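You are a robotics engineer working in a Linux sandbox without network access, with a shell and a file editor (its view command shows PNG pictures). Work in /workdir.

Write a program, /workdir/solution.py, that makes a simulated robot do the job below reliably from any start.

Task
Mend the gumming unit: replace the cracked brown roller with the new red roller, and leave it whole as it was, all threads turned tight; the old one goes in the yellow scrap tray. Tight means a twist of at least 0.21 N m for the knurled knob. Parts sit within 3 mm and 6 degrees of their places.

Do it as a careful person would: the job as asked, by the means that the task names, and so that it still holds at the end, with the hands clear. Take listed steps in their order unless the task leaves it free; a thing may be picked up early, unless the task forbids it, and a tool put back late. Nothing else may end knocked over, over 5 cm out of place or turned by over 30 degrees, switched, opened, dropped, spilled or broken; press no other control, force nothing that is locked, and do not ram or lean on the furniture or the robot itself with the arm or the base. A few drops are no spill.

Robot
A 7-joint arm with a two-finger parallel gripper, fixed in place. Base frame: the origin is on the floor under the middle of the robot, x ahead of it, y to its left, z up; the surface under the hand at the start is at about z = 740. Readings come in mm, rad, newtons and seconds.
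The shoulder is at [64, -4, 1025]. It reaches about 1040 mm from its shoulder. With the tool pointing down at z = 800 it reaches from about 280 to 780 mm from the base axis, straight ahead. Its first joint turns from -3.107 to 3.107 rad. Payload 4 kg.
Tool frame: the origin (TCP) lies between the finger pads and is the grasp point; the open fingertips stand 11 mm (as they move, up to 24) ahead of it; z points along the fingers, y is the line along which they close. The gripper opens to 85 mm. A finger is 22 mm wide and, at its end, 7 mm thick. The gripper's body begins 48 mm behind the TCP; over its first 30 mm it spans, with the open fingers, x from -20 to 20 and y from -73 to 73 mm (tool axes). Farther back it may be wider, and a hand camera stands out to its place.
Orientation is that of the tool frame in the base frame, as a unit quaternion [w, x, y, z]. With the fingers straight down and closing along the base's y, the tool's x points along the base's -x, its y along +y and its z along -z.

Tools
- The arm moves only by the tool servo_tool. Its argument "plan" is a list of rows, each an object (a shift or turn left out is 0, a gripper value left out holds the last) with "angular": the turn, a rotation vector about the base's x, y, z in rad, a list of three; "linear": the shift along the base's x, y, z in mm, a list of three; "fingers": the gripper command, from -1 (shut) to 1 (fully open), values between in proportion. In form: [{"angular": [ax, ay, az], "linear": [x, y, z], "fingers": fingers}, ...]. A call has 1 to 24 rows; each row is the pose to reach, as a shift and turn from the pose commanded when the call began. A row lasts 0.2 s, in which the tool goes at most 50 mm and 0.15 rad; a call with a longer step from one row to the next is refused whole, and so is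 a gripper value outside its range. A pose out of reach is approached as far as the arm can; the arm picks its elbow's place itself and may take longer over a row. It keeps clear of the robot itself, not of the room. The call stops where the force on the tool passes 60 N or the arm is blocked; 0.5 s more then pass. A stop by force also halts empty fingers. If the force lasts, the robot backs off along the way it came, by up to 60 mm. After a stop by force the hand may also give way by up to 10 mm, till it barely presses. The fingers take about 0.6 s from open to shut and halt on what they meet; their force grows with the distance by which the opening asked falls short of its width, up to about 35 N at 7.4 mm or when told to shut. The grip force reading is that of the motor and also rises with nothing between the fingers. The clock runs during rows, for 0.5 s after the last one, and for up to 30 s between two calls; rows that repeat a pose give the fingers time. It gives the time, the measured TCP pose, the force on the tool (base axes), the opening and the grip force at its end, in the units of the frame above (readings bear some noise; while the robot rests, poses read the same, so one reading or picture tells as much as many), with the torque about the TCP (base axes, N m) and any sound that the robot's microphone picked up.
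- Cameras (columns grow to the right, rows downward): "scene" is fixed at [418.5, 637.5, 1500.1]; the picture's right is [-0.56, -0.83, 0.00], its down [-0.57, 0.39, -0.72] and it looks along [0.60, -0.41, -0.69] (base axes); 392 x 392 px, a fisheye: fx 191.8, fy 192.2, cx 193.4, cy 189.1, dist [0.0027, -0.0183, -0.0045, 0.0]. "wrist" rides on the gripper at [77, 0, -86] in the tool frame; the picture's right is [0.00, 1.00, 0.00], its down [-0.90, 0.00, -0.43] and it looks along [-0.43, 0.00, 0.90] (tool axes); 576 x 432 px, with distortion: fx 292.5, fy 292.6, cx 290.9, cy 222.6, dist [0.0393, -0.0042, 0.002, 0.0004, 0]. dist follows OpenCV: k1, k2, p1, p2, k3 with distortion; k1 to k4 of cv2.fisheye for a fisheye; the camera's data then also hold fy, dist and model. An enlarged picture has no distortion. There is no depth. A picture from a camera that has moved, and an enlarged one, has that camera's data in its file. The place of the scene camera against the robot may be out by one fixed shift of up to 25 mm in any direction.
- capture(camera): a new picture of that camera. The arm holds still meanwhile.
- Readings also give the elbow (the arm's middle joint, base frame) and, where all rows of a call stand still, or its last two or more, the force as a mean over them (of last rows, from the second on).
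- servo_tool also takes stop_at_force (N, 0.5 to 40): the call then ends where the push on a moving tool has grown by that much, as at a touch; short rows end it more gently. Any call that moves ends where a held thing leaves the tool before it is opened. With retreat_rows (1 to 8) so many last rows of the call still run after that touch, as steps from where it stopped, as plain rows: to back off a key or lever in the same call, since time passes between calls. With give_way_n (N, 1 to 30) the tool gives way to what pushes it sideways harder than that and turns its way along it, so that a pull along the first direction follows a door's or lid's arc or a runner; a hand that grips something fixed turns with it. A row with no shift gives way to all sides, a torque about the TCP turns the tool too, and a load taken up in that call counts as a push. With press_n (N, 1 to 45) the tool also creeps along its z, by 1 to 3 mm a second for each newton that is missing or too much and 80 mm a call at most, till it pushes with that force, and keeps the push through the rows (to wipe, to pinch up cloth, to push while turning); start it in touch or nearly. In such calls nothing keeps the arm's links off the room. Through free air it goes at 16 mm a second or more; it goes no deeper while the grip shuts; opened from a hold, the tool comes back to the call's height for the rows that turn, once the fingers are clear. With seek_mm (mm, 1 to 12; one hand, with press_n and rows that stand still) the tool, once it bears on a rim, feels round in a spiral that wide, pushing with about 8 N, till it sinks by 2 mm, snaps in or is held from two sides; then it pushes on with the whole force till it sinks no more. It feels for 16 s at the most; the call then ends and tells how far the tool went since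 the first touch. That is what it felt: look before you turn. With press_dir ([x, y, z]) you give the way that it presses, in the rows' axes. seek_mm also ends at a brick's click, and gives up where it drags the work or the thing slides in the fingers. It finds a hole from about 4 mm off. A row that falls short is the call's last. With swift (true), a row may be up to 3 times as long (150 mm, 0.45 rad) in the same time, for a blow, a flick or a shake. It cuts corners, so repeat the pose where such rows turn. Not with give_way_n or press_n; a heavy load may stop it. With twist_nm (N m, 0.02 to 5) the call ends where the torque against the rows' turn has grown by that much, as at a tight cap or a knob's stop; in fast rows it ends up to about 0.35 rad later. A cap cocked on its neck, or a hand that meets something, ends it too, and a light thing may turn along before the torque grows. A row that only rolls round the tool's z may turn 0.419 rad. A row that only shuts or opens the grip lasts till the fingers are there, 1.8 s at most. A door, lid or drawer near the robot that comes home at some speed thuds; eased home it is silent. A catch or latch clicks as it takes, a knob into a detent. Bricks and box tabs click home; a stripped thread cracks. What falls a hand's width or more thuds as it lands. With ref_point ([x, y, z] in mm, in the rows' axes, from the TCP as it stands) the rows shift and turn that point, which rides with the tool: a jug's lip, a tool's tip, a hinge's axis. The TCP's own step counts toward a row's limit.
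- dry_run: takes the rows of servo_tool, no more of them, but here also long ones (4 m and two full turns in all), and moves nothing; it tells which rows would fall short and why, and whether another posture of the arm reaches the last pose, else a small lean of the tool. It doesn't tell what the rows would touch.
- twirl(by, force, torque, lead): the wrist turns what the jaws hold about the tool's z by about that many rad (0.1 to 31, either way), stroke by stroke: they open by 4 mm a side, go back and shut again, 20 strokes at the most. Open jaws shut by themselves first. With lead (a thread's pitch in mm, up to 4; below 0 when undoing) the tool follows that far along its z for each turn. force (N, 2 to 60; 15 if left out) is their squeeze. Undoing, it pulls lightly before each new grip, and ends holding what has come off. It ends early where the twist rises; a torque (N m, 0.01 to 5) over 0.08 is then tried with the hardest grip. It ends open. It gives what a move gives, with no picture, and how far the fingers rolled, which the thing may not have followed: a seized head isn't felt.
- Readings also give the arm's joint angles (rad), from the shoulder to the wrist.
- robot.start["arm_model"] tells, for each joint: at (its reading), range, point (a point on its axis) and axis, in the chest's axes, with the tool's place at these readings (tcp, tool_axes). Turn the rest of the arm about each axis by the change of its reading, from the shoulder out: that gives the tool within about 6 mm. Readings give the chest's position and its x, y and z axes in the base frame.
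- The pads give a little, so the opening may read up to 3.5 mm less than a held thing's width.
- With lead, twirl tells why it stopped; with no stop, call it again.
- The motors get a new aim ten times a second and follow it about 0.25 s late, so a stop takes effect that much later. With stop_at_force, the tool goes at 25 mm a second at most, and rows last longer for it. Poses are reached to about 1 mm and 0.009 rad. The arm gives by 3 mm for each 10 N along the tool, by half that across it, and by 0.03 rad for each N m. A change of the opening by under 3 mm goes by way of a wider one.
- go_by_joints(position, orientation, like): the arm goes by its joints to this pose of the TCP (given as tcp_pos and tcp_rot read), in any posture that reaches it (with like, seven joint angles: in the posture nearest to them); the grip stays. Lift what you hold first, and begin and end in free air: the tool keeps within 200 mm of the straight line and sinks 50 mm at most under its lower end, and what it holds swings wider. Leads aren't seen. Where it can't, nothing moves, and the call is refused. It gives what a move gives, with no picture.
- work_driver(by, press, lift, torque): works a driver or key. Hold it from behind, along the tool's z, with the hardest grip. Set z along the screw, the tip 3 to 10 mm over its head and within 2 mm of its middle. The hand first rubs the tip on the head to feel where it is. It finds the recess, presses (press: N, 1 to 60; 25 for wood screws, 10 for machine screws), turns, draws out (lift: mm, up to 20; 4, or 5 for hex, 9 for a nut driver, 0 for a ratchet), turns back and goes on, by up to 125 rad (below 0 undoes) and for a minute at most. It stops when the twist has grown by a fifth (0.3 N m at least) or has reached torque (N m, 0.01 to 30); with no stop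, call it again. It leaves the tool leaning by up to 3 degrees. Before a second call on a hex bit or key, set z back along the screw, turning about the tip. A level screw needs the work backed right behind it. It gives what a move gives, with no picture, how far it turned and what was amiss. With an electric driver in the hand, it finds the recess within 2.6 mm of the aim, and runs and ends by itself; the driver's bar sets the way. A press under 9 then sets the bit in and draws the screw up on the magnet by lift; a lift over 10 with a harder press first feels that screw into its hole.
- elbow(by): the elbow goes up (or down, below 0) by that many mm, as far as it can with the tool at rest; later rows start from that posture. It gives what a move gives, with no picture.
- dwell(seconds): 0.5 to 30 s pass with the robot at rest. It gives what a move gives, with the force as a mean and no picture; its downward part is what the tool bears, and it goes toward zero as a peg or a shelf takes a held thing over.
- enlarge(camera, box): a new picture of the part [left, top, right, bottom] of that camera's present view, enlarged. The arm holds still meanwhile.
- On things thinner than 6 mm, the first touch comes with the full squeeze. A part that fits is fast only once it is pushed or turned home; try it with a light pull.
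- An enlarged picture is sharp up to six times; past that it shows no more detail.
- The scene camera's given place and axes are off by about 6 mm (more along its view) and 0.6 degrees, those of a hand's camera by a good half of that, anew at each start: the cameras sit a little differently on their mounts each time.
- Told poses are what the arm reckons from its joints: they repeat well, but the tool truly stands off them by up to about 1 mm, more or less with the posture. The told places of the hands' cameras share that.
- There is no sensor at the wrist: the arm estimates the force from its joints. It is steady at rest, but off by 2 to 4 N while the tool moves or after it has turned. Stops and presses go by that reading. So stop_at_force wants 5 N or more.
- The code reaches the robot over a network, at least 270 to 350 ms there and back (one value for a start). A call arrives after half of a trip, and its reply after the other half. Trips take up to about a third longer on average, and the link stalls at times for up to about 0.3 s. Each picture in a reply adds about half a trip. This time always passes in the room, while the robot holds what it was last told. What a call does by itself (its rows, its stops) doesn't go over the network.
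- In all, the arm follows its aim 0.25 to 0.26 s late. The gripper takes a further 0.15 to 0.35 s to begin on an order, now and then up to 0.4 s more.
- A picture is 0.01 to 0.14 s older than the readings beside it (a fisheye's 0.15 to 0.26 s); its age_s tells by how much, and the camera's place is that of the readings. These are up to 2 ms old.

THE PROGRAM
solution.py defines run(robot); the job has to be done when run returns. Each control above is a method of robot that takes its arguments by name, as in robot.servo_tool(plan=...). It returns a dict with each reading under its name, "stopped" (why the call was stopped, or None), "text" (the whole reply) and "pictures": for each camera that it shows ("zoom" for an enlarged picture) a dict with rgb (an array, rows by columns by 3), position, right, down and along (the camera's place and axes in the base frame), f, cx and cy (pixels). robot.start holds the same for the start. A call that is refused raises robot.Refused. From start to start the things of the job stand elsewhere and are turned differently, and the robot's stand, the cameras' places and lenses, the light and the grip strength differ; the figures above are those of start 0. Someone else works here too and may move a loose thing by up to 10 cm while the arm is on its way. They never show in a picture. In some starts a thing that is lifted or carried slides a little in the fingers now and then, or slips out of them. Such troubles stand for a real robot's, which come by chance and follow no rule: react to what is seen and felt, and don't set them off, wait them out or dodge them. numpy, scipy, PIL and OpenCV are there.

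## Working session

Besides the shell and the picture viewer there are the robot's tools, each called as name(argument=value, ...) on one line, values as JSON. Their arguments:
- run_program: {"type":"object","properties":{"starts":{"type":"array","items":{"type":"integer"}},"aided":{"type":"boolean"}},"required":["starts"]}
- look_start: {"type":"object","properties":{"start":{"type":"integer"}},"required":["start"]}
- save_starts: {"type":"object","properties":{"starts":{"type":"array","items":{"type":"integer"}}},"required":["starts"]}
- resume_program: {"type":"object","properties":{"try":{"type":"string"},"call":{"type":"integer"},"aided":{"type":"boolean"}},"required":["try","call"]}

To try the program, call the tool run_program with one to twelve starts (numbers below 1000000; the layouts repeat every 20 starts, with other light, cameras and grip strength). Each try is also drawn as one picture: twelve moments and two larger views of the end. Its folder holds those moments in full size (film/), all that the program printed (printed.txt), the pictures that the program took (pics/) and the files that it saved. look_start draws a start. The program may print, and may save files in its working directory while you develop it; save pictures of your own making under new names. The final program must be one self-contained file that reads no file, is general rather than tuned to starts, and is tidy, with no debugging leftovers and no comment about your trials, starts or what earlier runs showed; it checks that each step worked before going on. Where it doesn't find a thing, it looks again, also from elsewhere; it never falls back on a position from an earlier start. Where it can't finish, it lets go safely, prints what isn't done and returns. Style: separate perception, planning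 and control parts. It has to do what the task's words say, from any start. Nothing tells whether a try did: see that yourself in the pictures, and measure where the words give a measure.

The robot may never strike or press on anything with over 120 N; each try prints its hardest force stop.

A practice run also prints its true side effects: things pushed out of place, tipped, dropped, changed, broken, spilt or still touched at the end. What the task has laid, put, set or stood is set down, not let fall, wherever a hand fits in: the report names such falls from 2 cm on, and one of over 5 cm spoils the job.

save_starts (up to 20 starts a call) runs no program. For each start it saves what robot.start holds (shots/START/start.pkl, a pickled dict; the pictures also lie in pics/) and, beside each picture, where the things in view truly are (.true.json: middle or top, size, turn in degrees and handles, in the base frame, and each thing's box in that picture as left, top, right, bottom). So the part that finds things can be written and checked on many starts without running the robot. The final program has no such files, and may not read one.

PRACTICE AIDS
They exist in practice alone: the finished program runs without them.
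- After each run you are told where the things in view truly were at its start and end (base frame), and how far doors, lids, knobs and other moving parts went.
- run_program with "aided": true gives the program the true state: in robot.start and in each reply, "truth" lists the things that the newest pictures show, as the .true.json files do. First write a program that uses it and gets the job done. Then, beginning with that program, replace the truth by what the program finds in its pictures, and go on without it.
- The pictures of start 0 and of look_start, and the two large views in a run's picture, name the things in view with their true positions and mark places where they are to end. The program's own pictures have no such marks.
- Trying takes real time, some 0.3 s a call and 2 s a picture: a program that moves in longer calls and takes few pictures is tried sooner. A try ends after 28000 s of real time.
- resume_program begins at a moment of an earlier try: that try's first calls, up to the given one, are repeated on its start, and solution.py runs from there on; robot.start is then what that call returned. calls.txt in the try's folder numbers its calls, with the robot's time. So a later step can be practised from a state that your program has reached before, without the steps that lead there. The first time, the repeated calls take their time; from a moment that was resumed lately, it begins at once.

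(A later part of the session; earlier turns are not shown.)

```bash
cd /workdir && cat src/p5_job.py
```

```text
# ======================================================================================
# Control: the job, step by step
# ======================================================================================

TWISTS = (0.42,) * 6 + (0.3,) * 4       # N m, for each go at tightening: the wrist's estimate is rough
UNDOING_TWIST = 0.8
SEATED_GAP = 2.5                        # mm over its goal at which a part that bears counts as home
NUDGES = ((0, 0), (0, 0), (1, 0), (-1, 0), (0, 1), (0, -1))     # mm, for each try at a seat


class Job:
    def __init__(self, robot):
        self.arm, self.scene = Arm(robot), Scene()
        self.eyes = Eyes(self.arm, self.scene)

    # ---- picking up

    def home_in(self, part, grasp):
        """Brings the open hand just over the grasp, looking on the way; tells whether the part was where expected."""
        arm, scene, cruise = self.arm, self.scene, BENCH_Z + CRUISE
        low = max((scene.pose_of(part) @ grasp.pose).p[2] + 44, self.eyes.outline(part)[:, 2].max() + 32)
        arm.travel((scene.pose_of(part) @ grasp.pose).at_height(max(low, cruise)), grasp.opening)
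        if not self.eyes.follow(part):
            return False
        if low > cruise - 25:
            return True
        tool = scene.pose_of(part) @ grasp.pose
        arm.fly(tool.at_height(cruise), settle=0)
        arm.fly(tool.at_height(low))
        return self.eyes.follow(part)

    def close_on(self, part, grasp):
        """Goes down from just over the grasp and shuts the fingers; gives the part's pose in the tool's axes."""
        arm = self.arm
        tool = self.scene.pose_of(part) @ grasp.pose
        part.missed.append(grasp)
        arm.fly(tool.at_height(arm.aim.p[2]), settle=0)
        left = arm.feel(tool, force=7, step=5, near=3)
        if left > 4:
            raise Trouble("the fingers met something on the way down")
        if left:
            arm.move(arm.aim.raised(1.5))
        arm.grip(0)
        if not grasp.width - 4.5 < arm.opening < grasp.width + grasp.slack + 2.5:
            raise Trouble(f"the fingers shut to {arm.opening} mm, not on the part")
        part.missed.clear()
        return grasp.pose.raised(arm.aim.p[2] - tool.p[2]).inverse()

    def lift(self, part, grasp):
        """From just over the grasp: takes hold, undoes a knob from its stud, and lifts the part to cruising height."""
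        arm, scene = self.arm, self.scene
        grip = self.close_on(part, grasp)
        if part.place and part.kind is KNOB_KIND:
            self.unscrew()
            grasp = KNOB_KIND.grasps[0]
            grip = Pose(grip.p, grasp.pose.R.T)
        start, source, place = arm.aim, scene.pose_of(part), part.place
        way_out = max(part.kind.entry - place.p[2], 0) + 6 if place else 8
        arm.load, scene.held, scene.grasp, scene.grip = arm.opening, part, grasp, grip
        part.pose, part.place = source, None
        if arm.feel(start.raised(way_out), force=12, step=4) > 1:
            arm.move(start, step=3)
            scene.held, part.place = None, place
            raise Trouble("it does not come free")
        scene.grip, part.kind = grip @ grasp.tilt, grasp.tips_to or part.kind
        arm.rise()
        if source.tilt > 0.1:
            high = BENCH_Z + CRUISE + (ROLLER_HALF + abs(grasp.pose.p[0])) * np.sin(source.tilt)
            arm.fly(arm.aim.at_height(high), step=30, settle=0)
            arm.fly((source.levelled() @ grip.inverse()).at_height(high), settle=0)

    def stroke(self, starts, way):
        """Rolls or drags a part along under the shut fingertips, with a stroke from each of the starts."""
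        arm = self.arm
        arm.travel(starts[0].raised(15), 0)
        for tool in starts:
            arm.fly(tool.raised(8), settle=0)
            if not arm.feel(tool.raised(-6), force=6, step=1.6, near=10):
                break
            arm.fly(arm.aim.raised(-2), settle=0)
            arm.feel(arm.aim.shifted(STROKE * way), force=15, step=4)
            arm.fly(arm.aim.raised(10), settle=0)

    def make_room(self, part):
        """Gets a part out of a place too narrow for a grasp."""
        if part.kind is ROLLER_KIND:
            stroke = choose_roll(self.scene, part, self.eyes.room_round(part))
        else:
            stroke = choose_drag(self.scene, part)
        part.missed.clear()
        if not stroke:
            raise Trouble("there is no room for the hand")
        self.stroke(*stroke)
        self.eyes.search_part(part)

    def set_right(self, part):
        """Tips a fallen part toward upright, or first takes it where there is room for that."""
        scene, room = self.scene, self.eyes.survey()
        grasp = choose_tip(scene, part, room) or choose_grasp(scene, part, part.kind.grasps) \
            or choose_pluck(scene, part)
        if not grasp:
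            return self.make_room(part)
        spot = choose_spot(scene, part, room, [grasp])
        if not spot:
            raise Trouble("there is no room to set it upright")
        if self.home_in(part, grasp):
            self.lift(part, grasp)
            self.set_down(part, None, spot)

    def take(self, part, target):
        """Picks a part up the right way up, with a grasp that suits the target."""
        for _ in range(8):
            room = self.eyes.room_round(part) if part.missed and not part.place else None
            grasp = part.upright and choose_grasp(self.scene, part, part.kind.grasps, target, room)
            if part.place and not grasp:
                raise Trouble("it is out of reach")
            if part.kind is ROLLER_KIND and not part.place and (not grasp or len(part.missed) > 3):
                self.make_room(part)
            elif not grasp:
                self.set_right(part)
            elif self.home_in(part, grasp):
                return self.lift(part, grasp)
        raise Trouble("it is never where it was seen")

    # ---- setting down

    def align(self, part, base, place):
        """Brings the held part over a place on the base (frame, tray, or None for the bench); gives the part's goal."""
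        arm, scene, eyes = self.arm, self.scene, self.eyes

        def goal():
            return base.pose @ place if base else place

        for _ in range(5):
            hover = (goal() @ scene.grip.inverse()).at_height(BENCH_Z + CRUISE)
            arm.travel(hover)
            if base is scene.frame:
                view = eyes.shoot_seat(part)
            else:
                view = eyes.shoot(np.vstack([eyes.outline(thing) for thing in (part, base) if thing]), 12)
            eyes.update_grip(view)
            if base and not eyes.update(view, base):
                eyes.search(base)
                continue
            error = hover.inverse() @ (goal() @ scene.grip.inverse()).at_height(hover.p[2])
            if base is not scene.frame or np.linalg.norm(error.p) < 2.5 and np.linalg.norm(turn_vector(error.R)) < 0.04:
                return goal()
        raise Trouble("it does not keep still")

    def lower(self, goal, clear, near):
        """Lowers the held part: freely to one height over the goal, then with care, and from the other height gently.

        Gives the height over the goal at which it bears.
        """
        arm = self.arm
        tool = goal @ self.scene.grip.inverse()
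        arm.fly(tool.at_height(arm.aim.p[2]), settle=0)
        if arm.aim.p[2] > tool.p[2] + clear:
            arm.fly(tool.raised(clear), step=25)
        blocked = near < clear and arm.feel(tool.raised(near), force=8, step=5)
        for force in () if blocked else (5.5, 11):
            if not arm.feel(tool.raised(-9), force=force, step=1.6, near=np.inf):
                raise Trouble("there is nothing under it")
            if arm.pose.p[2] < tool.p[2] + SEATED_GAP:
                break
        return arm.pose.p[2] - tool.p[2]

    def let_go(self):
        arm, scene = self.arm, self.scene
        scene.held.pose, scene.held = (arm.pose @ scene.grip).levelled(), None
        arm.grip(scene.grasp.opening)

    def back_off(self):
        self.arm.fly(self.arm.aim.raised(20), step=10, settle=0)

    def set_down(self, part, base, place):
        """Sets the held part on the bench or in the tray, and looks whether it stays."""
        goal = self.align(part, base, place)
        if self.lower(goal, clear=48, near=11) > 10:
            raise Trouble("something lies in its way")
        self.let_go()
        part.pose = part.pose.at_height(goal.p[2])
        self.back_off()
        self.arm.travel(self.arm.aim.at_height(BENCH_Z + CRUISE))
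        self.eyes.follow(part)

    def insert(self, part):
        """Lowers the held part into its seat and lets go; a knob comes to rest on the start of its thread."""
        scene = self.scene
        place = part.seat.raised(THREAD_LENGTH if part.kind is KNOB_KIND else 0)
        turned = place.turned(choose_turn(part.kind, scene.frame.pose @ place, scene.grip))
        clear = part.kind.entry - place.p[2] + 4
        for nudge in NUDGES:
            goal = self.align(part, scene.frame, turned.shifted((*nudge, 0)))
            if scene.has_slid():
                raise Trouble("it has slid in the fingers")
            gap = self.lower(goal, clear, clear)
            if gap < SEATED_GAP:
                self.let_go()
                part.place = place
                return
            self.arm.feel(self.arm.aim.raised(clear - gap), force=12, step=4)
        self.eyes.search(scene.frame)
        raise Trouble("it does not go into its seat")

    # ---- knobs

    def unscrew(self):
        """Undoes the knob between the fingers until it comes off in them."""
        for _ in range(6):
            _, reason = self.arm.twirl(-10 * np.pi, UNDOING_TWIST)
            if "still held" in reason:
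                return
        raise Trouble("it does not come off its thread")

    def screw_home(self, knob):
        """Runs the knob between the open fingers down its thread, and tightens it until it gives no more."""
        arm = self.arm
        home = self.scene.frame.pose(knob.seat.p + KNOB_KIND.grasps[0].pose.p)
        height, met_before = min(knob.place.p[2] - knob.seat.p[2], THREAD_LENGTH), False
        for twist in TWISTS:
            arm.fly(Pose(home + UP * max(height, 0), stance(heading_of(arm.aim.R))), settle=0)
            rolled, reason = arm.twirl(4 * np.pi, twist)
            met = "torque asked" in reason
            if met and met_before and rolled < 1.0:
                knob.place = knob.seat
                return
            height, met_before = height - THREAD_PITCH * rolled / (2 * np.pi), met
        raise Trouble("it does not come tight")

    # ---- steps

    def prepare(self):
        arm, scene, eyes = self.arm, self.scene, self.eyes
        start = sweep_view(np.clip(azimuth_of(arm.aim.p), -1.3, 1.3))
        arm.fly(arm.aim.at_height(start.p[2]), opening=85, settle=0)
        arm.unwind(start)
        eyes.search(scene.frame, start)
        eyes.calibrate()
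        for thing in (scene.tray, scene.new):
            eyes.search(thing, survey_view(scene.frame.pose))
        if not choose_grasp(scene, scene.new, ROLLER_KIND.grasps):
            self.make_room(scene.new)
        room = eyes.survey()
        for part in (scene.upper, *scene.keepers, *scene.knobs):
            part.spot = choose_spot(scene, part, room, part.kind.plain_grasps)

    def lay_down(self):
        """Sets whatever is in the hand on the bench."""
        scene = self.scene
        spot = choose_spot(scene, scene.held, self.eyes.survey(), [scene.grasp])
        if spot is None:
            raise Trouble("there is no room for it on the bench")
        self.set_down(scene.held, None, spot)

    def park(self, part):
        """Takes a part out of the unit and lays it on the bench."""
        scene = self.scene
        if scene.held:
            self.lay_down()
        if not part.upright and not scene.lies_free(part):
            self.set_right(part)
        if not scene.lies_free(part):
            spot = choose_spot(scene, part, self.eyes.survey(), part.kind.plain_grasps)
            if spot is None:
                raise Trouble("there is no room for it on the bench")
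            self.take(part, spot)
            self.set_down(part, None, spot.turned(choose_turn(part.kind, spot, scene.grip)))
        if not scene.lies_free(part):
            raise Trouble("it does not lie clear of the unit")
        part.spot = None

    def scrap(self):
        """Puts the old roller in the tray, unless it lies there."""
        scene, part = self.scene, self.scene.old
        place = Pose((0, 0, TRAY_FLOOR + ROLLER_RADIUS))
        self.eyes.search(scene.tray)
        if not scene.held and not part.place:
            self.eyes.search(part)
        if scene.held or not scene.in_tray(part):
            if not scene.held:
                self.take(part, scene.tray.pose @ place)
            self.set_down(part, scene.tray, place.turned(choose_turn(part.kind, scene.tray.pose @ place, scene.grip)))
        if not scene.in_tray(part):
            raise Trouble("it is not lying in the tray")

    def fit(self, part):
        """Puts a part in its seat, screws it home if it is a knob, and checks that it sits there."""
        scene = self.scene
        on_thread = part.place and part.kind is KNOB_KIND and part.place.p[2] < part.seat.p[2] + THREAD_LENGTH + 2.5
        if on_thread:
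            grasp = choose_grasp(scene, part, part.kind.grasps)
            if not grasp or not self.home_in(part, grasp):
                raise Trouble("it has been moved")
            self.close_on(part, grasp)
            self.arm.grip(grasp.opening)
        elif not self.is_seated(part):
            if not scene.held:
                self.take(part, scene.frame.pose @ part.seat)
            if scene.grasp not in part.kind.plain_grasps:
                self.lay_down()
                self.take(part, scene.frame.pose @ part.seat)
            self.insert(part)
        if part.kind is KNOB_KIND:
            self.screw_home(part)
        self.back_off()
        self.check_seated(part)

    def is_seated(self, part):
        limit = (2.5, 2.5, 1.5 if part.kind is KNOB_KIND else 2.5)
        return bool(part.place) and (np.abs(part.place.p - part.seat.p) < limit).all() and part.place.tilt < 0.08

    def check_seated(self, part):
        for _ in range(3):
            if part.place:
                tool = min((self.scene.pose_of(part) @ grasp.pose for grasp in part.kind.plain_grasps), key=strain)
                self.arm.travel(tool.at_height(max(tool.p[2] + 44, BENCH_Z + CRUISE)))
                if self.eyes.follow(part):
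                    break
        if not self.is_seated(part):
            raise Trouble("it does not sit in its place")

    def steps(self):
        scene = self.scene
        outer = (*scene.knobs, *scene.keepers, scene.upper)
        return [("find the unit, the red roller and the tray", self.prepare),
                *((f"take off the {part.name}", partial(self.park, part)) for part in outer),
                ("put the brown roller in the scrap tray", self.scrap),
                *((f"fit the {part.name}", partial(self.fit, part)) for part in (scene.new, *outer[::-1])),
                ("see that the brown roller is still in the scrap tray", self.scrap)]

    # ---- when a step goes wrong

    def get_clear(self):
        """Notes a part that has fallen, and gets the hand back into free air."""
        arm, scene = self.arm, self.scene
        if scene.held and not arm.load:
            scene.held.pose = (arm.pose @ scene.grip).levelled().at_height(scene.bench)
            scene.held, scene.lost = None, scene.held
        elif not scene.held:
            arm.grip(max(arm.opening + 12, 30))
        arm.rise()

    def recover(self):
        scene = self.scene
        self.get_clear()
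        if scene.lost:
            self.eyes.search_part(scene.lost)
        if scene.held and (scene.grasp.tips_to or not scene.held.upright or scene.has_slid()):
            self.lay_down()

    def attempt(self, name, step, tries=10):
        """Tries a step several times; tells whether it was done."""
        spent = 0
        while spent < tries:
            try:
                if spent:
                    self.recover()
                step()
                return True
            except (Trouble, ValueError, self.arm.robot.Refused) as trouble:
                print(f"{name}: {trouble}")
                spent += 4 if isinstance(trouble, NotFound) else 1
        return False

    def withdraw(self):
        self.scene.lost = None
        self.get_clear()
        if self.scene.held:
            self.lay_down()
        self.arm.move(self.arm.aim.at_height(BENCH_Z + 300))


def run(robot):
    job = Job(robot)
    steps = job.steps()
    while steps and job.attempt(*steps[0]):
        steps.pop(0)
    job.attempt("withdraw", job.withdraw, tries=2)
    print("Not done: " + "; ".join(name for name, _ in steps) if steps else "The unit is mended.")
```

```bash
cd /workdir && awk '/ATTEMPT fit the left keeper/{f=1} f' runs/038_start121/log.txt | grep -v "sup 0.[0-6]" | head -32 | cut -c1-190; cat runs/036_start106/printed.txt
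```

```text
 845.5 ATTEMPT fit the left keeper
 845.5 STATE 238
 845.5 TAKE left keeper
 849.2   > servo   9 [-150.9  265.9    0.1] [-0.  0. -0.]  -> [528.4, 70.8, 905.1] F [-1.6, 1.1, 0.3] Mz -0.27 w 30.4 j3/7 0.054 -0.115 
 849.2   fit v55 KEEPER up1 sup 0.87 at [528.18  71.17 740.25] yaw -0.001 d [-0.26 -0.04  0.08] r[ 0.  0. -0.] 
 850.8   > servo   1 [-0.2  0.1 -0. ] [-0. -0. -0.]  -> [528.6, 70.7, 905.1] F [-1.6, 1.2, 0.4] Mz -0.11 w 30.4 j3/7 0.054 -0.115 
 852.5   > servo   4 [  0.    0.  -88.9] [0. 0. 0.]  -> [527.5, 71.1, 815.4] F [-1.1, 0.3, -0.2] Mz -0.23 w 30.4 j3/7 0.045 -0.108 
 852.5   fit v56 KEEPER up1 sup 0.91 at [528.    71.29 740.17] yaw -0.001 d [-0.18  0.12 -0.08] r[0. 0. 0.] 
 852.5 LIFT left keeper
 854.0   > servo   1 [0.  0.1 0. ] [-0. -0.  0.]  -> [527.5, 71.1, 815.6] F [-1.3, 0.4, -0.4] Mz -0.2 w 30.4 j3/7 0.045 -0.108 
 856.7   > servo   9 [  0.    0.  -43.8] [-0.  0.  0.] {'stop_at_force': 7} -> [528.1, 71.3, 771.7] F [0.2, -0.7, 0.5] Mz 0.3 w 30.4 j3/7 0.04 -0.103 
 858.5   > servo   2 [0. 0. 0.] [0. 0. 0.]  -> [528.2, 70.8, 771.8] F [0.2, -0.4, -0.2] Mz 0.25 w 0.0 j3/7 0.045 -0.108 
 858.5 TROUBLE in lift the fingers shut to 0.0 mm, not on the part
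 858.5 TROUBLE in take the fingers shut to 0.0 mm, not on the part
 858.5 RECOVER
 858.5 STATE 246
 860.1   > servo   2 [0. 0. 0.] [0. 0. 0.]  -> [528.2, 70.8, 771.8] F [0.3, -0.4, -0.3] Mz 0.31 w 29.9 j3/7 0.045 -0.108 
 862.0   > servo   5 [  0.    0.  132.9] [0. 0. 0.]  -> [528.2, 71.3, 905.0] F [1.4, 0.2, 0.3] Mz 0.03 w 29.9 j3/7 0.056 -0.122 
 862.0 TAKE left keeper
 864.0   > servo   6 [-46.3   0.  150.3] [-0.  -0.3 -0. ]  -> [481.8, 71.0, 1055.3] F [0.6, -0.6, -1.1] Mz 0.12 w 85.3 j3/7 0.058 -0.239 
 866.7   > servo   6 [  21.2    0.1 -150.3] [0.  0.3 0. ]  -> [502.7, 71.4, 904.5] F [1.3, -1.3, 0.2] Mz 0.0 w 30.4 j3/7 0.051 -0.129 
 866.7 SEARCH frame
 869.6   > servo   8 [ 125.6 -153.5  130.2] [-0.02 -0.3  -0.14]  -> [628.9, -82.6, 1035.3] F [0.7, 0.2, 0.2] Mz 0.09 w 84.7 j3/7 0.122 0.054 
 869.6   fit v59 FRAME up1 sup 0.87 at [679.31 -89.3  739.21] yaw 0.004 d [ 0.97  0.08 -0.24] r[0. 0. 1.] 
 869.6 SEARCH left keeper
 872.6   > servo   7 [-150.4  146.    -0.1] [-0.  -0.   0.3]  -> [477.9, 63.9, 1034.9] F [0.9, -0.8, -0.1] Mz 0.08 w 84.7 j3/7 -0.017 0.0 
 872.6   fit v60 KEEPER up1 sup 0.73 at [550.14 -19.62 740.82] yaw 0.131 d [-2.38 -0.5   0.81] r[  0.   0. -43.] 
 872.6 INSPECT left keeper
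 881.1   > servo   11 [109.4 -16.6 -11.4] [-0.18  0.26  0.9 ]  -> [587.8, 47.2, 1023.3] F [2.2, -0.9, 0.2] Mz 0.16 w 84.7 j3/7 -0.115 0.927 
 886.0   > servo   18 [  -5.5 -136.3    0.1] [ 0.  -0.  -2.2]  -> [582.0, -89.3, 1024.0] F [3.0, -1.0, 0.4] Mz 0.13 w 84.7 j3/7 0.422 -0.799 
 886.0   fit v61 KEEPER up1 sup 0.88 at [549.79 -19.79 740.36] yaw 0.134 d [-0.37 -0.13 -2.65] r[-2.  0.  3.] 
 886.0   fit v61 KEEPER up0 sup 0.70 at [549.86 -19.34 740.76] yaw 1.707 d [ 0.31  0.24 -2.25] r[  6. -49.   5.] 
fit the red roller: it slipped out of the fingers
fit the left keeper: the fingers shut to 0.0 mm, not on the part
fit the left keeper: it slipped out of the fingers
The unit is mended.
```

```bash
cd /workdir && cat src/p0_head.py src/p4_control.py
```

```text
"""Mends the gumming unit: swaps the cracked brown roller for the red one and puts the unit together again.

The unit is a frame with two cheeks. The rollers lie one on the other in the cheeks' slots; on each cheek a keeper
bar sits over a pin and a stud, and a knurled knob on the stud holds it down. Every part is located by fitting the
edges of its shape to pictures of the wrist camera, is set down by feel, and is looked at again afterwards.
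"""

from contextlib import suppress
from dataclasses import dataclass, field
from functools import partial
from itertools import product, zip_longest

import cv2
import numpy as np
from scipy import ndimage
from scipy.spatial.transform import Rotation



# ======================================================================================
# Control: moving the arm and pointing its camera
# ======================================================================================

STILL = np.zeros(3)


class Trouble(Exception):
    """A step did not work."""


class OutOfReach(Trouble):
    """The arm met nothing, but could not get to a pose."""


class NotFound(Trouble):
    """A search of the whole bench has come to nothing."""


class Arm:
    """Absolute moves on top of the robot's relative ones."""

    def __init__(self, robot):
        self.robot, self.reading = robot, robot.start
        self.aim, self.aim_samples = self.pose, 1
        self.load = 0.0     # the opening at which it holds a part, or 0

    @property
    def pose(self):
        w, x, y, z = self.reading["tcp_rot"]
        return Pose(self.reading["tcp_pos"], Rotation.from_quat([x, y, z, w]).as_matrix())

    @property
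    def opening(self):
        return self.reading["gripper_width"]

    @property
    def wrist_joint(self):
        return self.reading["joint angles"][6]

    @property
    def is_wound_up(self):
        """Whether the upper arm has turned so far about itself that the first joint may come to its end."""
        return abs(self.reading["joint angles"][2]) > 1.7

    def forget_aim(self):
        self.aim, self.aim_samples = self.pose, 1

    def servo(self, steps, **options):
        """Runs steps of (shift, turn, opening or None) from the present aim; tells whether they ran to the end."""
        plan = [{"linear": shift.tolist(), "angular": angle.tolist()} for shift, angle, _ in steps]
        for row, (_, _, opening) in zip(plan, steps):
            if opening is not None:
                row["fingers"] = float(np.clip(opening / 42.5 - 1, -1, 1))
        self.reading = self.robot.servo_tool(plan=plan, **options)
        shift, angle, _ = steps[-1]
        goal = Pose(self.aim.p + shift, turn(angle) @ self.aim.R)
        stopped = self.reading["stopped"]
        arrived = not stopped and np.linalg.norm(goal.p - self.pose.p) < 5 and \
            np.linalg.norm(turn_vector(goal.R @ self.pose.R.T)) < 0.05
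        if arrived:
            self.aim = goal
        elif stopped and "row's line" in stopped and np.linalg.norm(shift) > 0 and np.linalg.norm(angle) < 0.02:
            line = shift / np.linalg.norm(shift)
            self.aim = self.aim.shifted(line * ((self.pose.p - self.aim.p) @ line))
        else:
            self.forget_aim()
        if self.load and (self.opening < self.load - 6 or "left the tool" in (stopped or "")):
            self.load = 0.0
            raise Trouble("it slipped out of the fingers")
        return arrived

    def move(self, goal, step=45.0, opening=None, settle=0, **options):
        """A straight move, turning the way round that the wrist allows; tells whether it arrived."""
        start = self.aim
        free = azimuth_of(wrist_of(goal)) - azimuth_of(wrist_of(start)) - self.wrist_joint
        swing = free + wrap(heading_of(goal.R) - heading_of(start.R) - free)
        lean = turn_vector(turn(-UP * swing) @ goal.R @ start.R.T)
        turning = abs(swing) + np.linalg.norm(lean)
        count = int(np.ceil(max(np.linalg.norm(goal.p - start.p) / step, turning / 0.14, 1)))
        path = [Pose(start.p + t * (goal.p - start.p), turn(UP * swing * t) @ turn(lean * t) @ start.R)
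                for t in np.linspace(0, 1, count + 1)[1:]] + [goal] * settle
        rows = 20 if turning > 2.8 else 24
        for first in range(0, len(path), rows):
            steps = [(pose.p - self.aim.p, turn_vector(pose.R @ self.aim.R.T), opening)
                     for pose in path[first:first + rows]]
            if not self.servo(steps, **options):
                return False
        return True

    def fly(self, goal, opening=None, step=45.0, settle=2):
        """A move through free air. There the readings also tell where the aim really is."""
        for rest in (settle, 2):
            if self.move(goal, step, opening, rest):
                break
            if self.reading["stopped"]:
                raise Trouble(f"the arm was stopped: {self.reading['stopped']}")
        else:
            raise OutOfReach(f"the arm does not reach {goal.p.round()}")
        if settle:
            self.aim_samples += 1
            gain = 1 / min(self.aim_samples, 3)
            self.aim = Pose(self.aim.p + gain * (self.pose.p - self.aim.p),
                            turn(gain * turn_vector(self.pose.R @ self.aim.R.T)) @ self.aim.R)

    def rise(self):
        if self.aim.p[2] < BENCH_Z + CRUISE - 4:
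            self.fly(self.aim.at_height(BENCH_Z + CRUISE), step=30, settle=0)

    def travel(self, goal, opening=None):
        """Up to cruising height, across or round the robot's body, and down to the goal."""
        self.rise()
        swing = azimuth_of(goal.p) - azimuth_of(self.aim.p)
        if abs(swing) > 1.3:
            self.fly(Pose.level(SHOULDER, swing / 2) @ self.aim.shifted(-SHOULDER), opening, settle=0)
        if goal.p[2] < BENCH_Z + CRUISE - 4:
            self.fly(goal.at_height(BENCH_Z + CRUISE), opening, settle=0)
        self.fly(goal, opening)

    def feel(self, goal, force, step, near=0.0):
        """A slow move that ends at a touch; gives the distance left. A touch farther off than near is tried again."""
        left = np.inf
        for _ in range(6):
            if self.move(goal, step, stop_at_force=force):
                return 0.0
            before, left = left, float(np.linalg.norm(goal.p - self.pose.p))
            if left < near or before - left < 1.0:
                break
        return left

    def grip(self, opening):
        self.load = 0.0
        self.servo([(STILL, STILL, opening)] * 2)

    def twirl(self, angle, torque):
        """Turns what is between the fingers along its thread; gives how far they rolled and why they stopped."""
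        self.load = 0.0
        self.reading = self.robot.twirl(by=angle, force=30, torque=torque, lead=float(np.sign(angle)) * THREAD_PITCH)
        self.forget_aim()
        return abs(float(self.reading["fingers rolled"])), self.reading["stopped"] or ""

    def unwind(self, goal):
        """Goes to the goal with the elbow up and the wrist in the middle of its range."""
        x, y, z, w = (float(v) for v in Rotation.from_matrix(goal.R).as_quat())
        like = [float(azimuth_of(goal.p)), 0.3, 0.0, 1.5, 0.0, 1.2, 0.0]
        for _ in range(2):
            try:
                self.reading = self.robot.go_by_joints(position=goal.p.tolist(), orientation=[w, x, y, z], like=like)
                return self.forget_aim()
            except self.robot.Refused:
                self.fly(goal)


class Eyes:
    """Points the wrist camera, and keeps the scene up to date with what it shows."""

    def __init__(self, arm, scene):
        self.arm, self.scene = arm, scene
        lens = arm.robot.start["pictures"]["wrist"]
        self.focal, self.centre = lens["f"], np.array([lens["cx"], lens["cy"]])
        self.told_mount, self.mount_error = arm.pose.inverse() @ camera_pose(lens), Pose()
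        self.just_found = None      # the thing whose place has been searched out last

    def shoot(self, points=None, margin=0.0):
        """A picture, enlarged to what it shows of the points and a margin round them."""
        low, high = np.zeros(2), PICTURE_SIZE
        if points is not None:
            local = (self.arm.pose @ self.told_mount @ self.mount_error).local(points)
            depth = np.maximum(local[:, 2:], 30)
            pixels, rim = self.centre + self.focal * local[:, :2] / depth, self.focal * margin / depth
            low, high = (np.clip(v, 0, PICTURE_SIZE) for v in ((pixels - rim).min(0), (pixels + rim).max(0)))
            size = PICTURE_SIZE * np.clip(((high - low) / PICTURE_SIZE).max(), 0.22, 1)
            low = np.clip((low + high - size) / 2, 0, PICTURE_SIZE - size)
            high = low + size
        box = [int(round(v)) for v in (*low, *high)]
        picture = self.arm.robot.enlarge(camera="wrist", box=box)["pictures"]["zoom"]
        told = camera_pose(picture)
        return View(picture, told @ self.mount_error, told @ self.told_mount.inverse(), self.arm.opening)

    def outline(self, thing, around=None, span=np.inf):
        """Points on the thing as it is thought to be, within a span of some point."""
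        scene = self.scene
        pose = self.arm.pose @ scene.grip if thing is scene.held else scene.pose_of(thing)
        points = np.vstack([body.wire() for body in placed(scene.model(thing), pose)])
        return points if around is None else points[np.linalg.norm((points - around)[:, :2], axis=1) < span]

    def shoot_seat(self, part):
        """A picture of a part's seat, and of the part in the hand above it."""
        scene = self.scene
        points = self.outline(scene.frame, scene.frame.pose(part.seat.p), 200 if part.kind is ROLLER_KIND else 90)
        return self.shoot(np.vstack([points, self.outline(part)]) if scene.held else points, 8)

    def update(self, view, thing):
        """Corrects the pose of a thing that is about where it is thought to be; tells whether it is."""
        scene = self.scene
        spread = (3, 2, 2, 0, 0, 0) if thing.place else thing.kind.doubt
        least = FAIR_SUPPORT if thing in (self.just_found, scene.tray) else GOOD_SUPPORT
        fit = measure([view], scene, thing, scene.pose_of(thing), spread, least=least)
        if fit and thing.place:
            thing.place = scene.frame.pose.inverse() @ fit.pose
        elif fit:
            thing.pose = fit.pose
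        return bool(fit)

    def update_grip(self, view):
        self.scene.grip = measure_grip(view, self.scene) or self.scene.grip

    def follow(self, part):
        """Looks at a part from where the hand is, and for it if it is not there; tells whether it was there."""
        frame = self.scene.frame
        view = self.shoot_seat(part) if part.place else self.shoot(self.outline(part), 14)
        if part.place and not self.update(view, frame):
            self.search(frame)
        elif not self.update(view, part):
            self.search_part(part)
        else:
            return True
        return False

    def inspect(self, part, sighting):
        """Looks from two sides at what seemed to be the part; tells whether it is."""
        views = []
        for tool in inspection_views(sighting.p):
            self.arm.travel(tool)
            views.append(self.shoot(part.kinds[0].at(sighting).wire(), 70 if part.kind is ROLLER_KIND else 22))
        found = identify(views, self.scene, part, sighting)
        if found:
            part.kind = found[0]
            self.scene.put(part, found[1])
        return bool(found)

    def look_out(self, thing, tool, refuted):
        """Looks for a thing from one place; tells whether it was found. Sightings refuted twice are passed over."""
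        scene = self.scene
        self.arm.travel(tool, None if scene.held else 85)
        poses = sightings(self.shoot(), scene, thing)
        if poses and thing not in scene.parts:
            thing.pose = poses[0]
            return True
        poses = [pose for pose in poses if in_work_area(scene.frame.pose, pose.p)
                 and sum(np.linalg.norm(pose.p - point) < 15 for point in refuted) < 2]
        for pose in poses[:4]:
            refuted.append(pose.p)
            if self.inspect(thing, pose):
                return True
        return False

    def search(self, thing, first=None):
        """Looks for a thing from one place after another."""
        arm, scene = self.arm, self.scene
        thing.pose, thing.place = scene.pose_of(thing), None
        known = thing.pose or scene.frame.pose
        tools = lookouts(known.p if known else None, azimuth_of(arm.aim.p))
        if arm.is_wound_up and not scene.held:
            arm.travel(sweep_view(azimuth_of(arm.aim.p)))
            arm.unwind(arm.aim)
        refuted = []
        for tool in [first, *tools] if first else tools:
            with suppress(OutOfReach):
                if self.look_out(thing, tool, refuted):
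                    self.just_found = thing
                    return
        raise NotFound(f"the {thing.name} is nowhere to be seen")

    def search_part(self, part):
        """Looks for a part that has fallen or been moved, and first for the unit, which may have moved with it."""
        scene = self.scene
        part.pose, part.place, scene.lost = scene.pose_of(part), None, part
        self.search(scene.frame)
        self.search(part)
        scene.lost = None

    def calibrate(self):
        """Finds the camera's true place on the hand, and the unit's on the bench, from views all round the unit."""
        scene = self.scene
        views = []
        for tool, target, span in calibration_views(scene.frame.pose):
            self.arm.travel(tool)
            views.append(self.shoot(self.outline(scene.frame, target, span), 14))
        model, pose, error = scene.model(scene.frame), scene.frame.pose.at_height(BENCH_Z), self.mount_error
        for share in (1, 0.3):
            fit = fit_edges(views, model, pose, share * np.array((9, 9, 0.8, 0, 0, 0.02)),
                            mount_spread=share * np.array((5, 5, 10, 0.012, 0.012, 0.012)))
            pose, error = fit.pose, error @ fit.mount_shift
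            for view in views:
                view.camera = view.camera @ fit.mount_shift
        if fit.support < GOOD_SUPPORT:
            raise Trouble("the views of the unit do not agree")
        scene.frame.pose, scene.bench, self.mount_error = pose, pose.p[2], error

    def room_round(self, part):
        """Looks straight down on a loose part; gives the map of the room beside it."""
        self.arm.travel(viewpoint(part.pose.p, 420, outward(part.pose), 0.3, 0.14), 85)
        return TopView(self.shoot(), self.scene.bench).room_map()

    def survey(self):
        """Looks over the unit and the bench before it; gives the map of the room there."""
        scene = self.scene
        self.arm.travel(survey_view(scene.frame.pose), None if scene.held else 85)
        view = self.shoot()
        if not measure([view], scene, scene.frame, scene.frame.pose, (3, 3, 3, 0, 0, 0.01), least=GOOD_SUPPORT):
            self.search(scene.frame, survey_view(scene.frame.pose))
            self.arm.travel(survey_view(scene.frame.pose))
            view = self.shoot()
        return TopView(view, scene.bench, scene.screens(scene.frame, view) if scene.held else ()).room_map()
```

run_program(starts=[310,311,312,313,314,315,316,317,318,319], aided=false)

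```text
start 310: the program ran to its end; ended at 1514 s after 393 calls; force stops 0; side effects: none; picture: runs/039_start310/film.png
truly, at the start (base frame, mm): red roller middle [640.0, -198.0, 758.0], turned -3.0 degrees; blue roller middle [630.0, -40.0, 814.0], turned -90.0 degrees; bearing keeper middle [630.0, 65.0, 833.0], turned -90.0 degrees; bearing keeper middle [630.0, -145.0, 833.0], turned -90.0 degrees; knurled knob middle [603.0, 65.0, 849.0], turned -90.0 degrees; knurled knob middle [603.0, -145.0, 849.0], turned -90.0 degrees; cracked brown roller middle [630.0, -40.0, 778.0], turned -90.0 degrees; scrap top [638.0, 163.0, 744.0], turned -91.0 degrees; roller frame middle [630.0, -40.0, 796.0], turned -90.0 degrees
truly, at the end (base frame, mm): red roller middle [630.0, -40.0, 778.0], turned -90.0 degrees; blue roller middle [630.0, -40.0, 814.0], turned -90.0 degrees; bearing keeper middle [630.0, 65.0, 833.0], turned -90.0 degrees; bearing keeper middle [630.0, -145.0, 833.0], turned -90.0 degrees; knurled knob middle [603.0, 65.0, 849.0], turned 52.0 degrees; knurled knob middle [603.0, -145.0, 849.0], turned 49.0 degrees; cracked brown roller middle [639.0, 163.0, 762.0], turned -1.0 degrees; scrap top [638.0, 163.0, 744.0], turned -91.0 degrees; yellow scrap tray middle [638.0, 163.0, 755.0], turned -91.0 degrees; roller frame middle [630.0, -40.0, 796.0], turned -90.0 degrees; roller leaflet middle [926.0, -92.0, 873.0], turned -94.0 degrees
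fit the left keeper: the fingers met something on the way down
The unit is mended.

start 311: the program ran to its end; ended at 1343 s after 312 calls; force stops 0; side effects: none; picture: runs/039_start311/film.png
truly, at the start (base frame, mm): red roller middle [582.0, -449.0, 767.0], turned -5.0 degrees; blue roller middle [630.0, -140.0, 814.0], turned -90.0 degrees; bearing keeper middle [630.0, -35.0, 833.0], turned -90.0 degrees; bearing keeper middle [630.0, -245.0, 833.0], turned -90.0 degrees; knurled knob middle [603.0, -35.0, 849.0], turned -90.0 degrees; knurled knob middle [603.0, -245.0, 849.0], turned -90.0 degrees; cracked brown roller middle [630.0, -140.0, 778.0], turned -90.0 degrees; scrap top [690.0, 200.0, 744.0], turned -90.0 degrees; roller frame middle [630.0, -140.0, 796.0], turned -90.0 degrees; roller cradle middle [585.0, -419.0, 755.0], turned -5.0 degrees
truly, at the end (base frame, mm): red roller middle [629.0, -140.0, 778.0], turned -90.0 degrees; blue roller middle [629.0, -140.0, 814.0], turned -90.0 degrees; bearing keeper middle [629.0, -35.0, 833.0], turned -90.0 degrees; bearing keeper middle [629.0, -245.0, 833.0], turned -90.0 degrees; knurled knob middle [603.0, -35.0, 849.0], turned 53.0 degrees; knurled knob middle [602.0, -245.0, 849.0], turned 105.0 degrees; cracked brown roller middle [690.0, 199.0, 762.0], turned 0.0 degrees; scrap top [690.0, 200.0, 744.0], turned -90.0 degrees; yellow scrap tray middle [690.0, 200.0, 755.0], turned -90.0 degrees; roller frame middle [629.0, -140.0, 796.0], turned -90.0 degrees
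The unit is mended.

start 312: the program ran to its end; ended at 1410 s after 346 calls; force stops 0; side effects: none; picture: runs/039_start312/film.png
truly, at the start (base frame, mm): red roller middle [575.0, -381.0, 764.0], turned -18.0 degrees; blue roller middle [530.0, -140.0, 814.0], turned -90.0 degrees; bearing keeper middle [530.0, -35.0, 833.0], turned -90.0 degrees; bearing keeper middle [530.0, -245.0, 833.0], turned -90.0 degrees; knurled knob middle [503.0, -35.0, 849.0], turned -90.0 degrees; knurled knob middle [503.0, -245.0, 849.0], turned -90.0 degrees; cracked brown roller middle [530.0, -140.0, 778.0], turned -90.0 degrees; scrap top [590.0, 200.0, 744.0], turned -90.0 degrees; roller frame middle [530.0, -140.0, 796.0], turned -90.0 degrees
truly, at the end (base frame, mm): red roller middle [530.0, -140.0, 778.0], turned -90.0 degrees; blue roller middle [530.0, -141.0, 814.0], turned -90.0 degrees; bearing keeper middle [530.0, -35.0, 833.0], turned -90.0 degrees; bearing keeper middle [530.0, -245.0, 833.0], turned -90.0 degrees; knurled knob middle [503.0, -35.0, 849.0], turned 65.0 degrees; knurled knob middle [503.0, -245.0, 849.0], turned 105.0 degrees; cracked brown roller middle [591.0, 201.0, 762.0], turned 0.0 degrees; scrap top [590.0, 200.0, 744.0], turned -90.0 degrees; yellow scrap tray middle [590.0, 200.0, 755.0], turned -90.0 degrees; roller frame middle [530.0, -140.0, 796.0], turned -90.0 degrees; roller leaflet middle [848.0, -163.0, 873.0], turned -88.0 degrees
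The unit is mended.

start 313: the program ran to its end; ended at 1398 s after 325 calls; force stops 0; side effects: none; picture: runs/039_start313/film.png
truly, at the start (base frame, mm): red roller middle [731.0, 158.0, 767.0], turned 39.0 degrees; blue roller middle [544.0, 417.0, 814.0], turned -45.0 degrees; bearing keeper middle [470.0, 491.0, 833.0], turned -45.0 degrees; bearing keeper middle [619.0, 343.0, 833.0], turned -45.0 degrees; knurled knob middle [451.0, 472.0, 849.0], turned -45.0 degrees; knurled knob middle [600.0, 324.0, 849.0], turned -45.0 degrees; cracked brown roller middle [544.0, 417.0, 778.0], turned -45.0 degrees; scrap top [346.0, 700.0, 744.0], turned -45.0 degrees; roller frame middle [544.0, 417.0, 796.0], turned -45.0 degrees
truly, at the end (base frame, mm): red roller middle [545.0, 417.0, 778.0], turned 135.0 degrees; blue roller middle [544.0, 418.0, 814.0], turned -45.0 degrees; bearing keeper middle [470.0, 491.0, 833.0], turned -45.0 degrees; bearing keeper middle [618.0, 343.0, 833.0], turned -45.0 degrees; knurled knob middle [451.0, 472.0, 849.0], turned 91.0 degrees; knurled knob middle [600.0, 324.0, 849.0], turned -90.0 degrees; cracked brown roller middle [346.0, 700.0, 762.0], turned -135.0 degrees; scrap top [346.0, 700.0, 744.0], turned -45.0 degrees; yellow scrap tray middle [346.0, 700.0, 755.0], turned -45.0 degrees; roller frame middle [544.0, 417.0, 796.0], turned -45.0 degrees
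The unit is mended.

start 314: the program ran to its end; ended at 1382 s after 324 calls; force stops 0; side effects: none; picture: runs/039_start314/film.png
truly, at the start (base frame, mm): red roller middle [604.0, -345.0, 767.0], turned 12.0 degrees; blue roller middle [580.0, -40.0, 814.0], turned -90.0 degrees; bearing keeper middle [580.0, 65.0, 833.0], turned -90.0 degrees; bearing keeper middle [580.0, -145.0, 833.0], turned -90.0 degrees; knurled knob middle [553.0, 65.0, 849.0], turned -90.0 degrees; knurled knob middle [553.0, -145.0, 849.0], turned -90.0 degrees; cracked brown roller middle [580.0, -40.0, 778.0], turned -90.0 degrees; scrap top [640.0, 300.0, 744.0], turned -90.0 degrees; roller cradle middle [598.0, -316.0, 755.0], turned 12.0 degrees; punch die middle [530.0, -490.0, 750.0], turned 90.0 degrees
truly, at the end (base frame, mm): red roller middle [580.0, -41.0, 778.0], turned 90.0 degrees; blue roller middle [580.0, -39.0, 814.0], turned -90.0 degrees; bearing keeper middle [579.0, 65.0, 833.0], turned -90.0 degrees; bearing keeper middle [579.0, -145.0, 833.0], turned -90.0 degrees; knurled knob middle [553.0, 65.0, 849.0], turned 28.0 degrees; knurled knob middle [553.0, -145.0, 849.0], turned -147.0 degrees; cracked brown roller middle [639.0, 301.0, 762.0], turned 0.0 degrees; scrap top [641.0, 300.0, 744.0], turned -90.0 degrees; yellow scrap tray middle [641.0, 300.0, 755.0], turned -90.0 degrees; roller leaflet middle [795.0, 8.0, 873.0], turned -89.0 degrees; roller frame middle [580.0, -40.0, 796.0], turned -90.0 degrees
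The unit is mended.

start 315: the program ran to its end; ended at 1481 s after 379 calls; force stops 0; side effects: none; picture: runs/039_start315/film.png
truly, at the start (base frame, mm): red roller middle [564.0, -410.0, 764.0], turned -99.0 degrees; blue roller middle [530.0, -140.0, 814.0], turned -90.0 degrees; bearing keeper middle [530.0, -35.0, 833.0], turned -90.0 degrees; bearing keeper middle [530.0, -245.0, 833.0], turned -90.0 degrees; knurled knob middle [503.0, -35.0, 849.0], turned -90.0 degrees; knurled knob middle [503.0, -245.0, 849.0], turned -90.0 degrees; cracked brown roller middle [530.0, -140.0, 778.0], turned -90.0 degrees; scrap top [590.0, 200.0, 744.0], turned -90.0 degrees; roller frame middle [530.0, -140.0, 796.0], turned -90.0 degrees; roller cradle middle [580.0, -410.0, 755.0], turned 0.0 degrees
truly, at the end (base frame, mm): red roller middle [530.0, -141.0, 778.0], turned -90.0 degrees; blue roller middle [530.0, -141.0, 814.0], turned -90.0 degrees; bearing keeper middle [530.0, -35.0, 833.0], turned 90.0 degrees; bearing keeper middle [530.0, -245.0, 833.0], turned -90.0 degrees; knurled knob middle [503.0, -35.0, 849.0], turned 49.0 degrees; knurled knob middle [503.0, -245.0, 849.0], turned 105.0 degrees; cracked brown roller middle [592.0, 201.0, 762.0], turned 0.0 degrees; scrap top [590.0, 200.0, 744.0], turned -90.0 degrees; yellow scrap tray middle [590.0, 200.0, 755.0], turned -90.0 degrees; roller frame middle [530.0, -140.0, 796.0], turned -90.0 degrees; roller leaflet middle [849.0, -155.0, 873.0], turned -82.0 degrees
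take off the left keeper: it slipped out of the fingers
fit the red roller: it slipped out of the fingers
fit the blue roller: it has slid in the fingers
The unit is mended.

start 316: the program ran to its end; ended at 1367 s after 321 calls; force stops 0; side effects: none; picture: runs/039_start316/film.png
truly, at the start (base frame, mm): red roller middle [524.0, -414.0, 764.0], turned 120.0 degrees; blue roller middle [580.0, -140.0, 814.0], turned -90.0 degrees; bearing keeper middle [580.0, -35.0, 833.0], turned -90.0 degrees; bearing keeper middle [580.0, -245.0, 833.0], turned -90.0 degrees; knurled knob middle [553.0, -35.0, 849.0], turned -90.0 degrees; cracked brown roller middle [580.0, -140.0, 778.0], turned -90.0 degrees; scrap top [640.0, 200.0, 744.0], turned -90.0 degrees; yellow scrap tray middle [640.0, 200.0, 755.0], turned -90.0 degrees; roller frame middle [580.0, -140.0, 796.0], turned -90.0 degrees
truly, at the end (base frame, mm): red roller middle [579.0, -139.0, 778.0], turned 90.0 degrees; blue roller middle [579.0, -140.0, 814.0], turned -90.0 degrees; bearing keeper middle [579.0, -35.0, 833.0], turned -90.0 degrees; bearing keeper middle [579.0, -245.0, 833.0], turned -90.0 degrees; knurled knob middle [552.0, -35.0, 849.0], turned 45.0 degrees; cracked brown roller middle [640.0, 199.0, 762.0], turned -180.0 degrees; scrap top [640.0, 200.0, 744.0], turned -90.0 degrees; yellow scrap tray middle [640.0, 200.0, 755.0], turned -90.0 degrees; roller leaflet middle [799.0, -108.0, 873.0], turned -84.0 degrees; roller frame middle [579.0, -140.0, 796.0], turned -90.0 degrees
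The unit is mended.

start 317: the program ran to its end; ended at 1550 s after 449 calls; force stops 0; side effects: none; picture: runs/039_start317/film.png
truly, at the start (base frame, mm): red roller middle [489.0, -60.0, 758.0], turned -63.0 degrees; blue roller middle [630.0, -40.0, 814.0], turned -90.0 degrees; bearing keeper middle [630.0, 65.0, 833.0], turned -90.0 degrees; bearing keeper middle [630.0, -145.0, 833.0], turned -90.0 degrees; knurled knob middle [603.0, 65.0, 849.0], turned -90.0 degrees; knurled knob middle [603.0, -145.0, 849.0], turned -90.0 degrees; cracked brown roller middle [630.0, -40.0, 778.0], turned -90.0 degrees; scrap top [690.0, 300.0, 744.0], turned -90.0 degrees; roller frame middle [630.0, -40.0, 796.0], turned -90.0 degrees; yellow scrap tray middle [690.0, 300.0, 755.0], turned -90.0 degrees
truly, at the end (base frame, mm): red roller middle [630.0, -40.0, 778.0], turned -90.0 degrees; blue roller middle [630.0, -41.0, 814.0], turned -90.0 degrees; bearing keeper middle [630.0, 65.0, 833.0], turned -90.0 degrees; bearing keeper middle [630.0, -145.0, 833.0], turned -90.0 degrees; knurled knob middle [603.0, 65.0, 849.0], turned 46.0 degrees; cracked brown roller middle [691.0, 300.0, 762.0], turned 0.0 degrees; scrap top [690.0, 300.0, 744.0], turned -90.0 degrees; yellow scrap tray middle [690.0, 300.0, 755.0], turned -90.0 degrees; roller frame middle [630.0, -40.0, 796.0], turned -90.0 degrees
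fit the left keeper: it has slid in the fingers
The unit is mended.

start 318: the program ran to its end; ended at 1362 s after 311 calls; force stops 0; side effects: none; picture: runs/039_start318/film.png
truly, at the start (base frame, mm): red roller middle [513.0, -436.0, 764.0], turned -146.0 degrees; blue roller middle [630.0, -140.0, 814.0], turned -90.0 degrees; bearing keeper middle [630.0, -35.0, 833.0], turned -90.0 degrees; bearing keeper middle [630.0, -245.0, 833.0], turned -90.0 degrees; knurled knob middle [603.0, -35.0, 849.0], turned -90.0 degrees; knurled knob middle [603.0, -245.0, 849.0], turned -90.0 degrees; cracked brown roller middle [630.0, -140.0, 778.0], turned -90.0 degrees; scrap top [690.0, 200.0, 744.0], turned -90.0 degrees
truly, at the end (base frame, mm): red roller middle [630.0, -139.0, 778.0], turned -90.0 degrees; blue roller middle [630.0, -141.0, 814.0], turned -90.0 degrees; bearing keeper middle [630.0, -35.0, 833.0], turned -90.0 degrees; bearing keeper middle [630.0, -245.0, 833.0], turned -90.0 degrees; knurled knob middle [603.0, -35.0, 849.0], turned 42.0 degrees; knurled knob middle [603.0, -245.0, 849.0], turned 143.0 degrees; cracked brown roller middle [691.0, 200.0, 762.0], turned 0.0 degrees; scrap top [690.0, 200.0, 744.0], turned -90.0 degrees; yellow scrap tray middle [690.0, 200.0, 755.0], turned -90.0 degrees; roller frame middle [630.0, -140.0, 796.0], turned -90.0 degrees; roller leaflet middle [876.0, -195.0, 873.0], turned -84.0 degrees
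The unit is mended.

start 319: the program ran to its end; ended at 864 s after 260 calls; force stops 0; side effects: gr knob1 on the floor; picture: runs/039_start319/film.png
truly, at the start (base frame, mm): red roller middle [443.0, -341.0, 764.0], turned -141.0 degrees; blue roller middle [580.0, -40.0, 814.0], turned -90.0 degrees; bearing keeper middle [580.0, 65.0, 833.0], turned -90.0 degrees; bearing keeper middle [580.0, -145.0, 833.0], turned -90.0 degrees; knurled knob middle [553.0, 65.0, 849.0], turned -90.0 degrees; knurled knob middle [553.0, -145.0, 849.0], turned -90.0 degrees; cracked brown roller middle [580.0, -40.0, 778.0], turned -90.0 degrees; scrap top [640.0, 300.0, 744.0], turned -90.0 degrees; yellow scrap tray middle [640.0, 300.0, 755.0], turned -90.0 degrees
truly, at the end (base frame, mm): red roller middle [580.0, -39.0, 778.0], turned -90.0 degrees; blue roller middle [101.0, -172.0, 59.0], turned -153.0 degrees; bearing keeper middle [431.0, 120.0, 747.0], turned -90.0 degrees; bearing keeper middle [461.0, -211.0, 747.0], turned -90.0 degrees; cracked brown roller middle [642.0, 300.0, 762.0], turned 0.0 degrees; scrap top [640.0, 300.0, 744.0], turned -90.0 degrees; bench scale tare button middle [19.0, 427.0, 919.0], slid to -0.0 (shut 0.0, open 2.0); bench scale middle [-40.0, 510.0, 909.0], turned 3.0 degrees; rubber stamp middle [-240.0, 430.0, 939.0], turned 12.0 degrees
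truly, parts that move: bench scale tare button slides from 0 (shut) to 2 (open) mm: -0 at the start, -0 to -0 on the way, -0 at the end
fit the blue roller: it slipped out of the fingers
fit the blue roller: the blue roller is nowhere to be seen
fit the blue roller: the blue roller is nowhere to be seen
fit the blue roller: the blue roller is nowhere to be seen
Not done: fit the blue roller; fit the right keeper; fit the left keeper; fit the right knob; fit the left knob; see that the brown roller is still in the scrap tray
```

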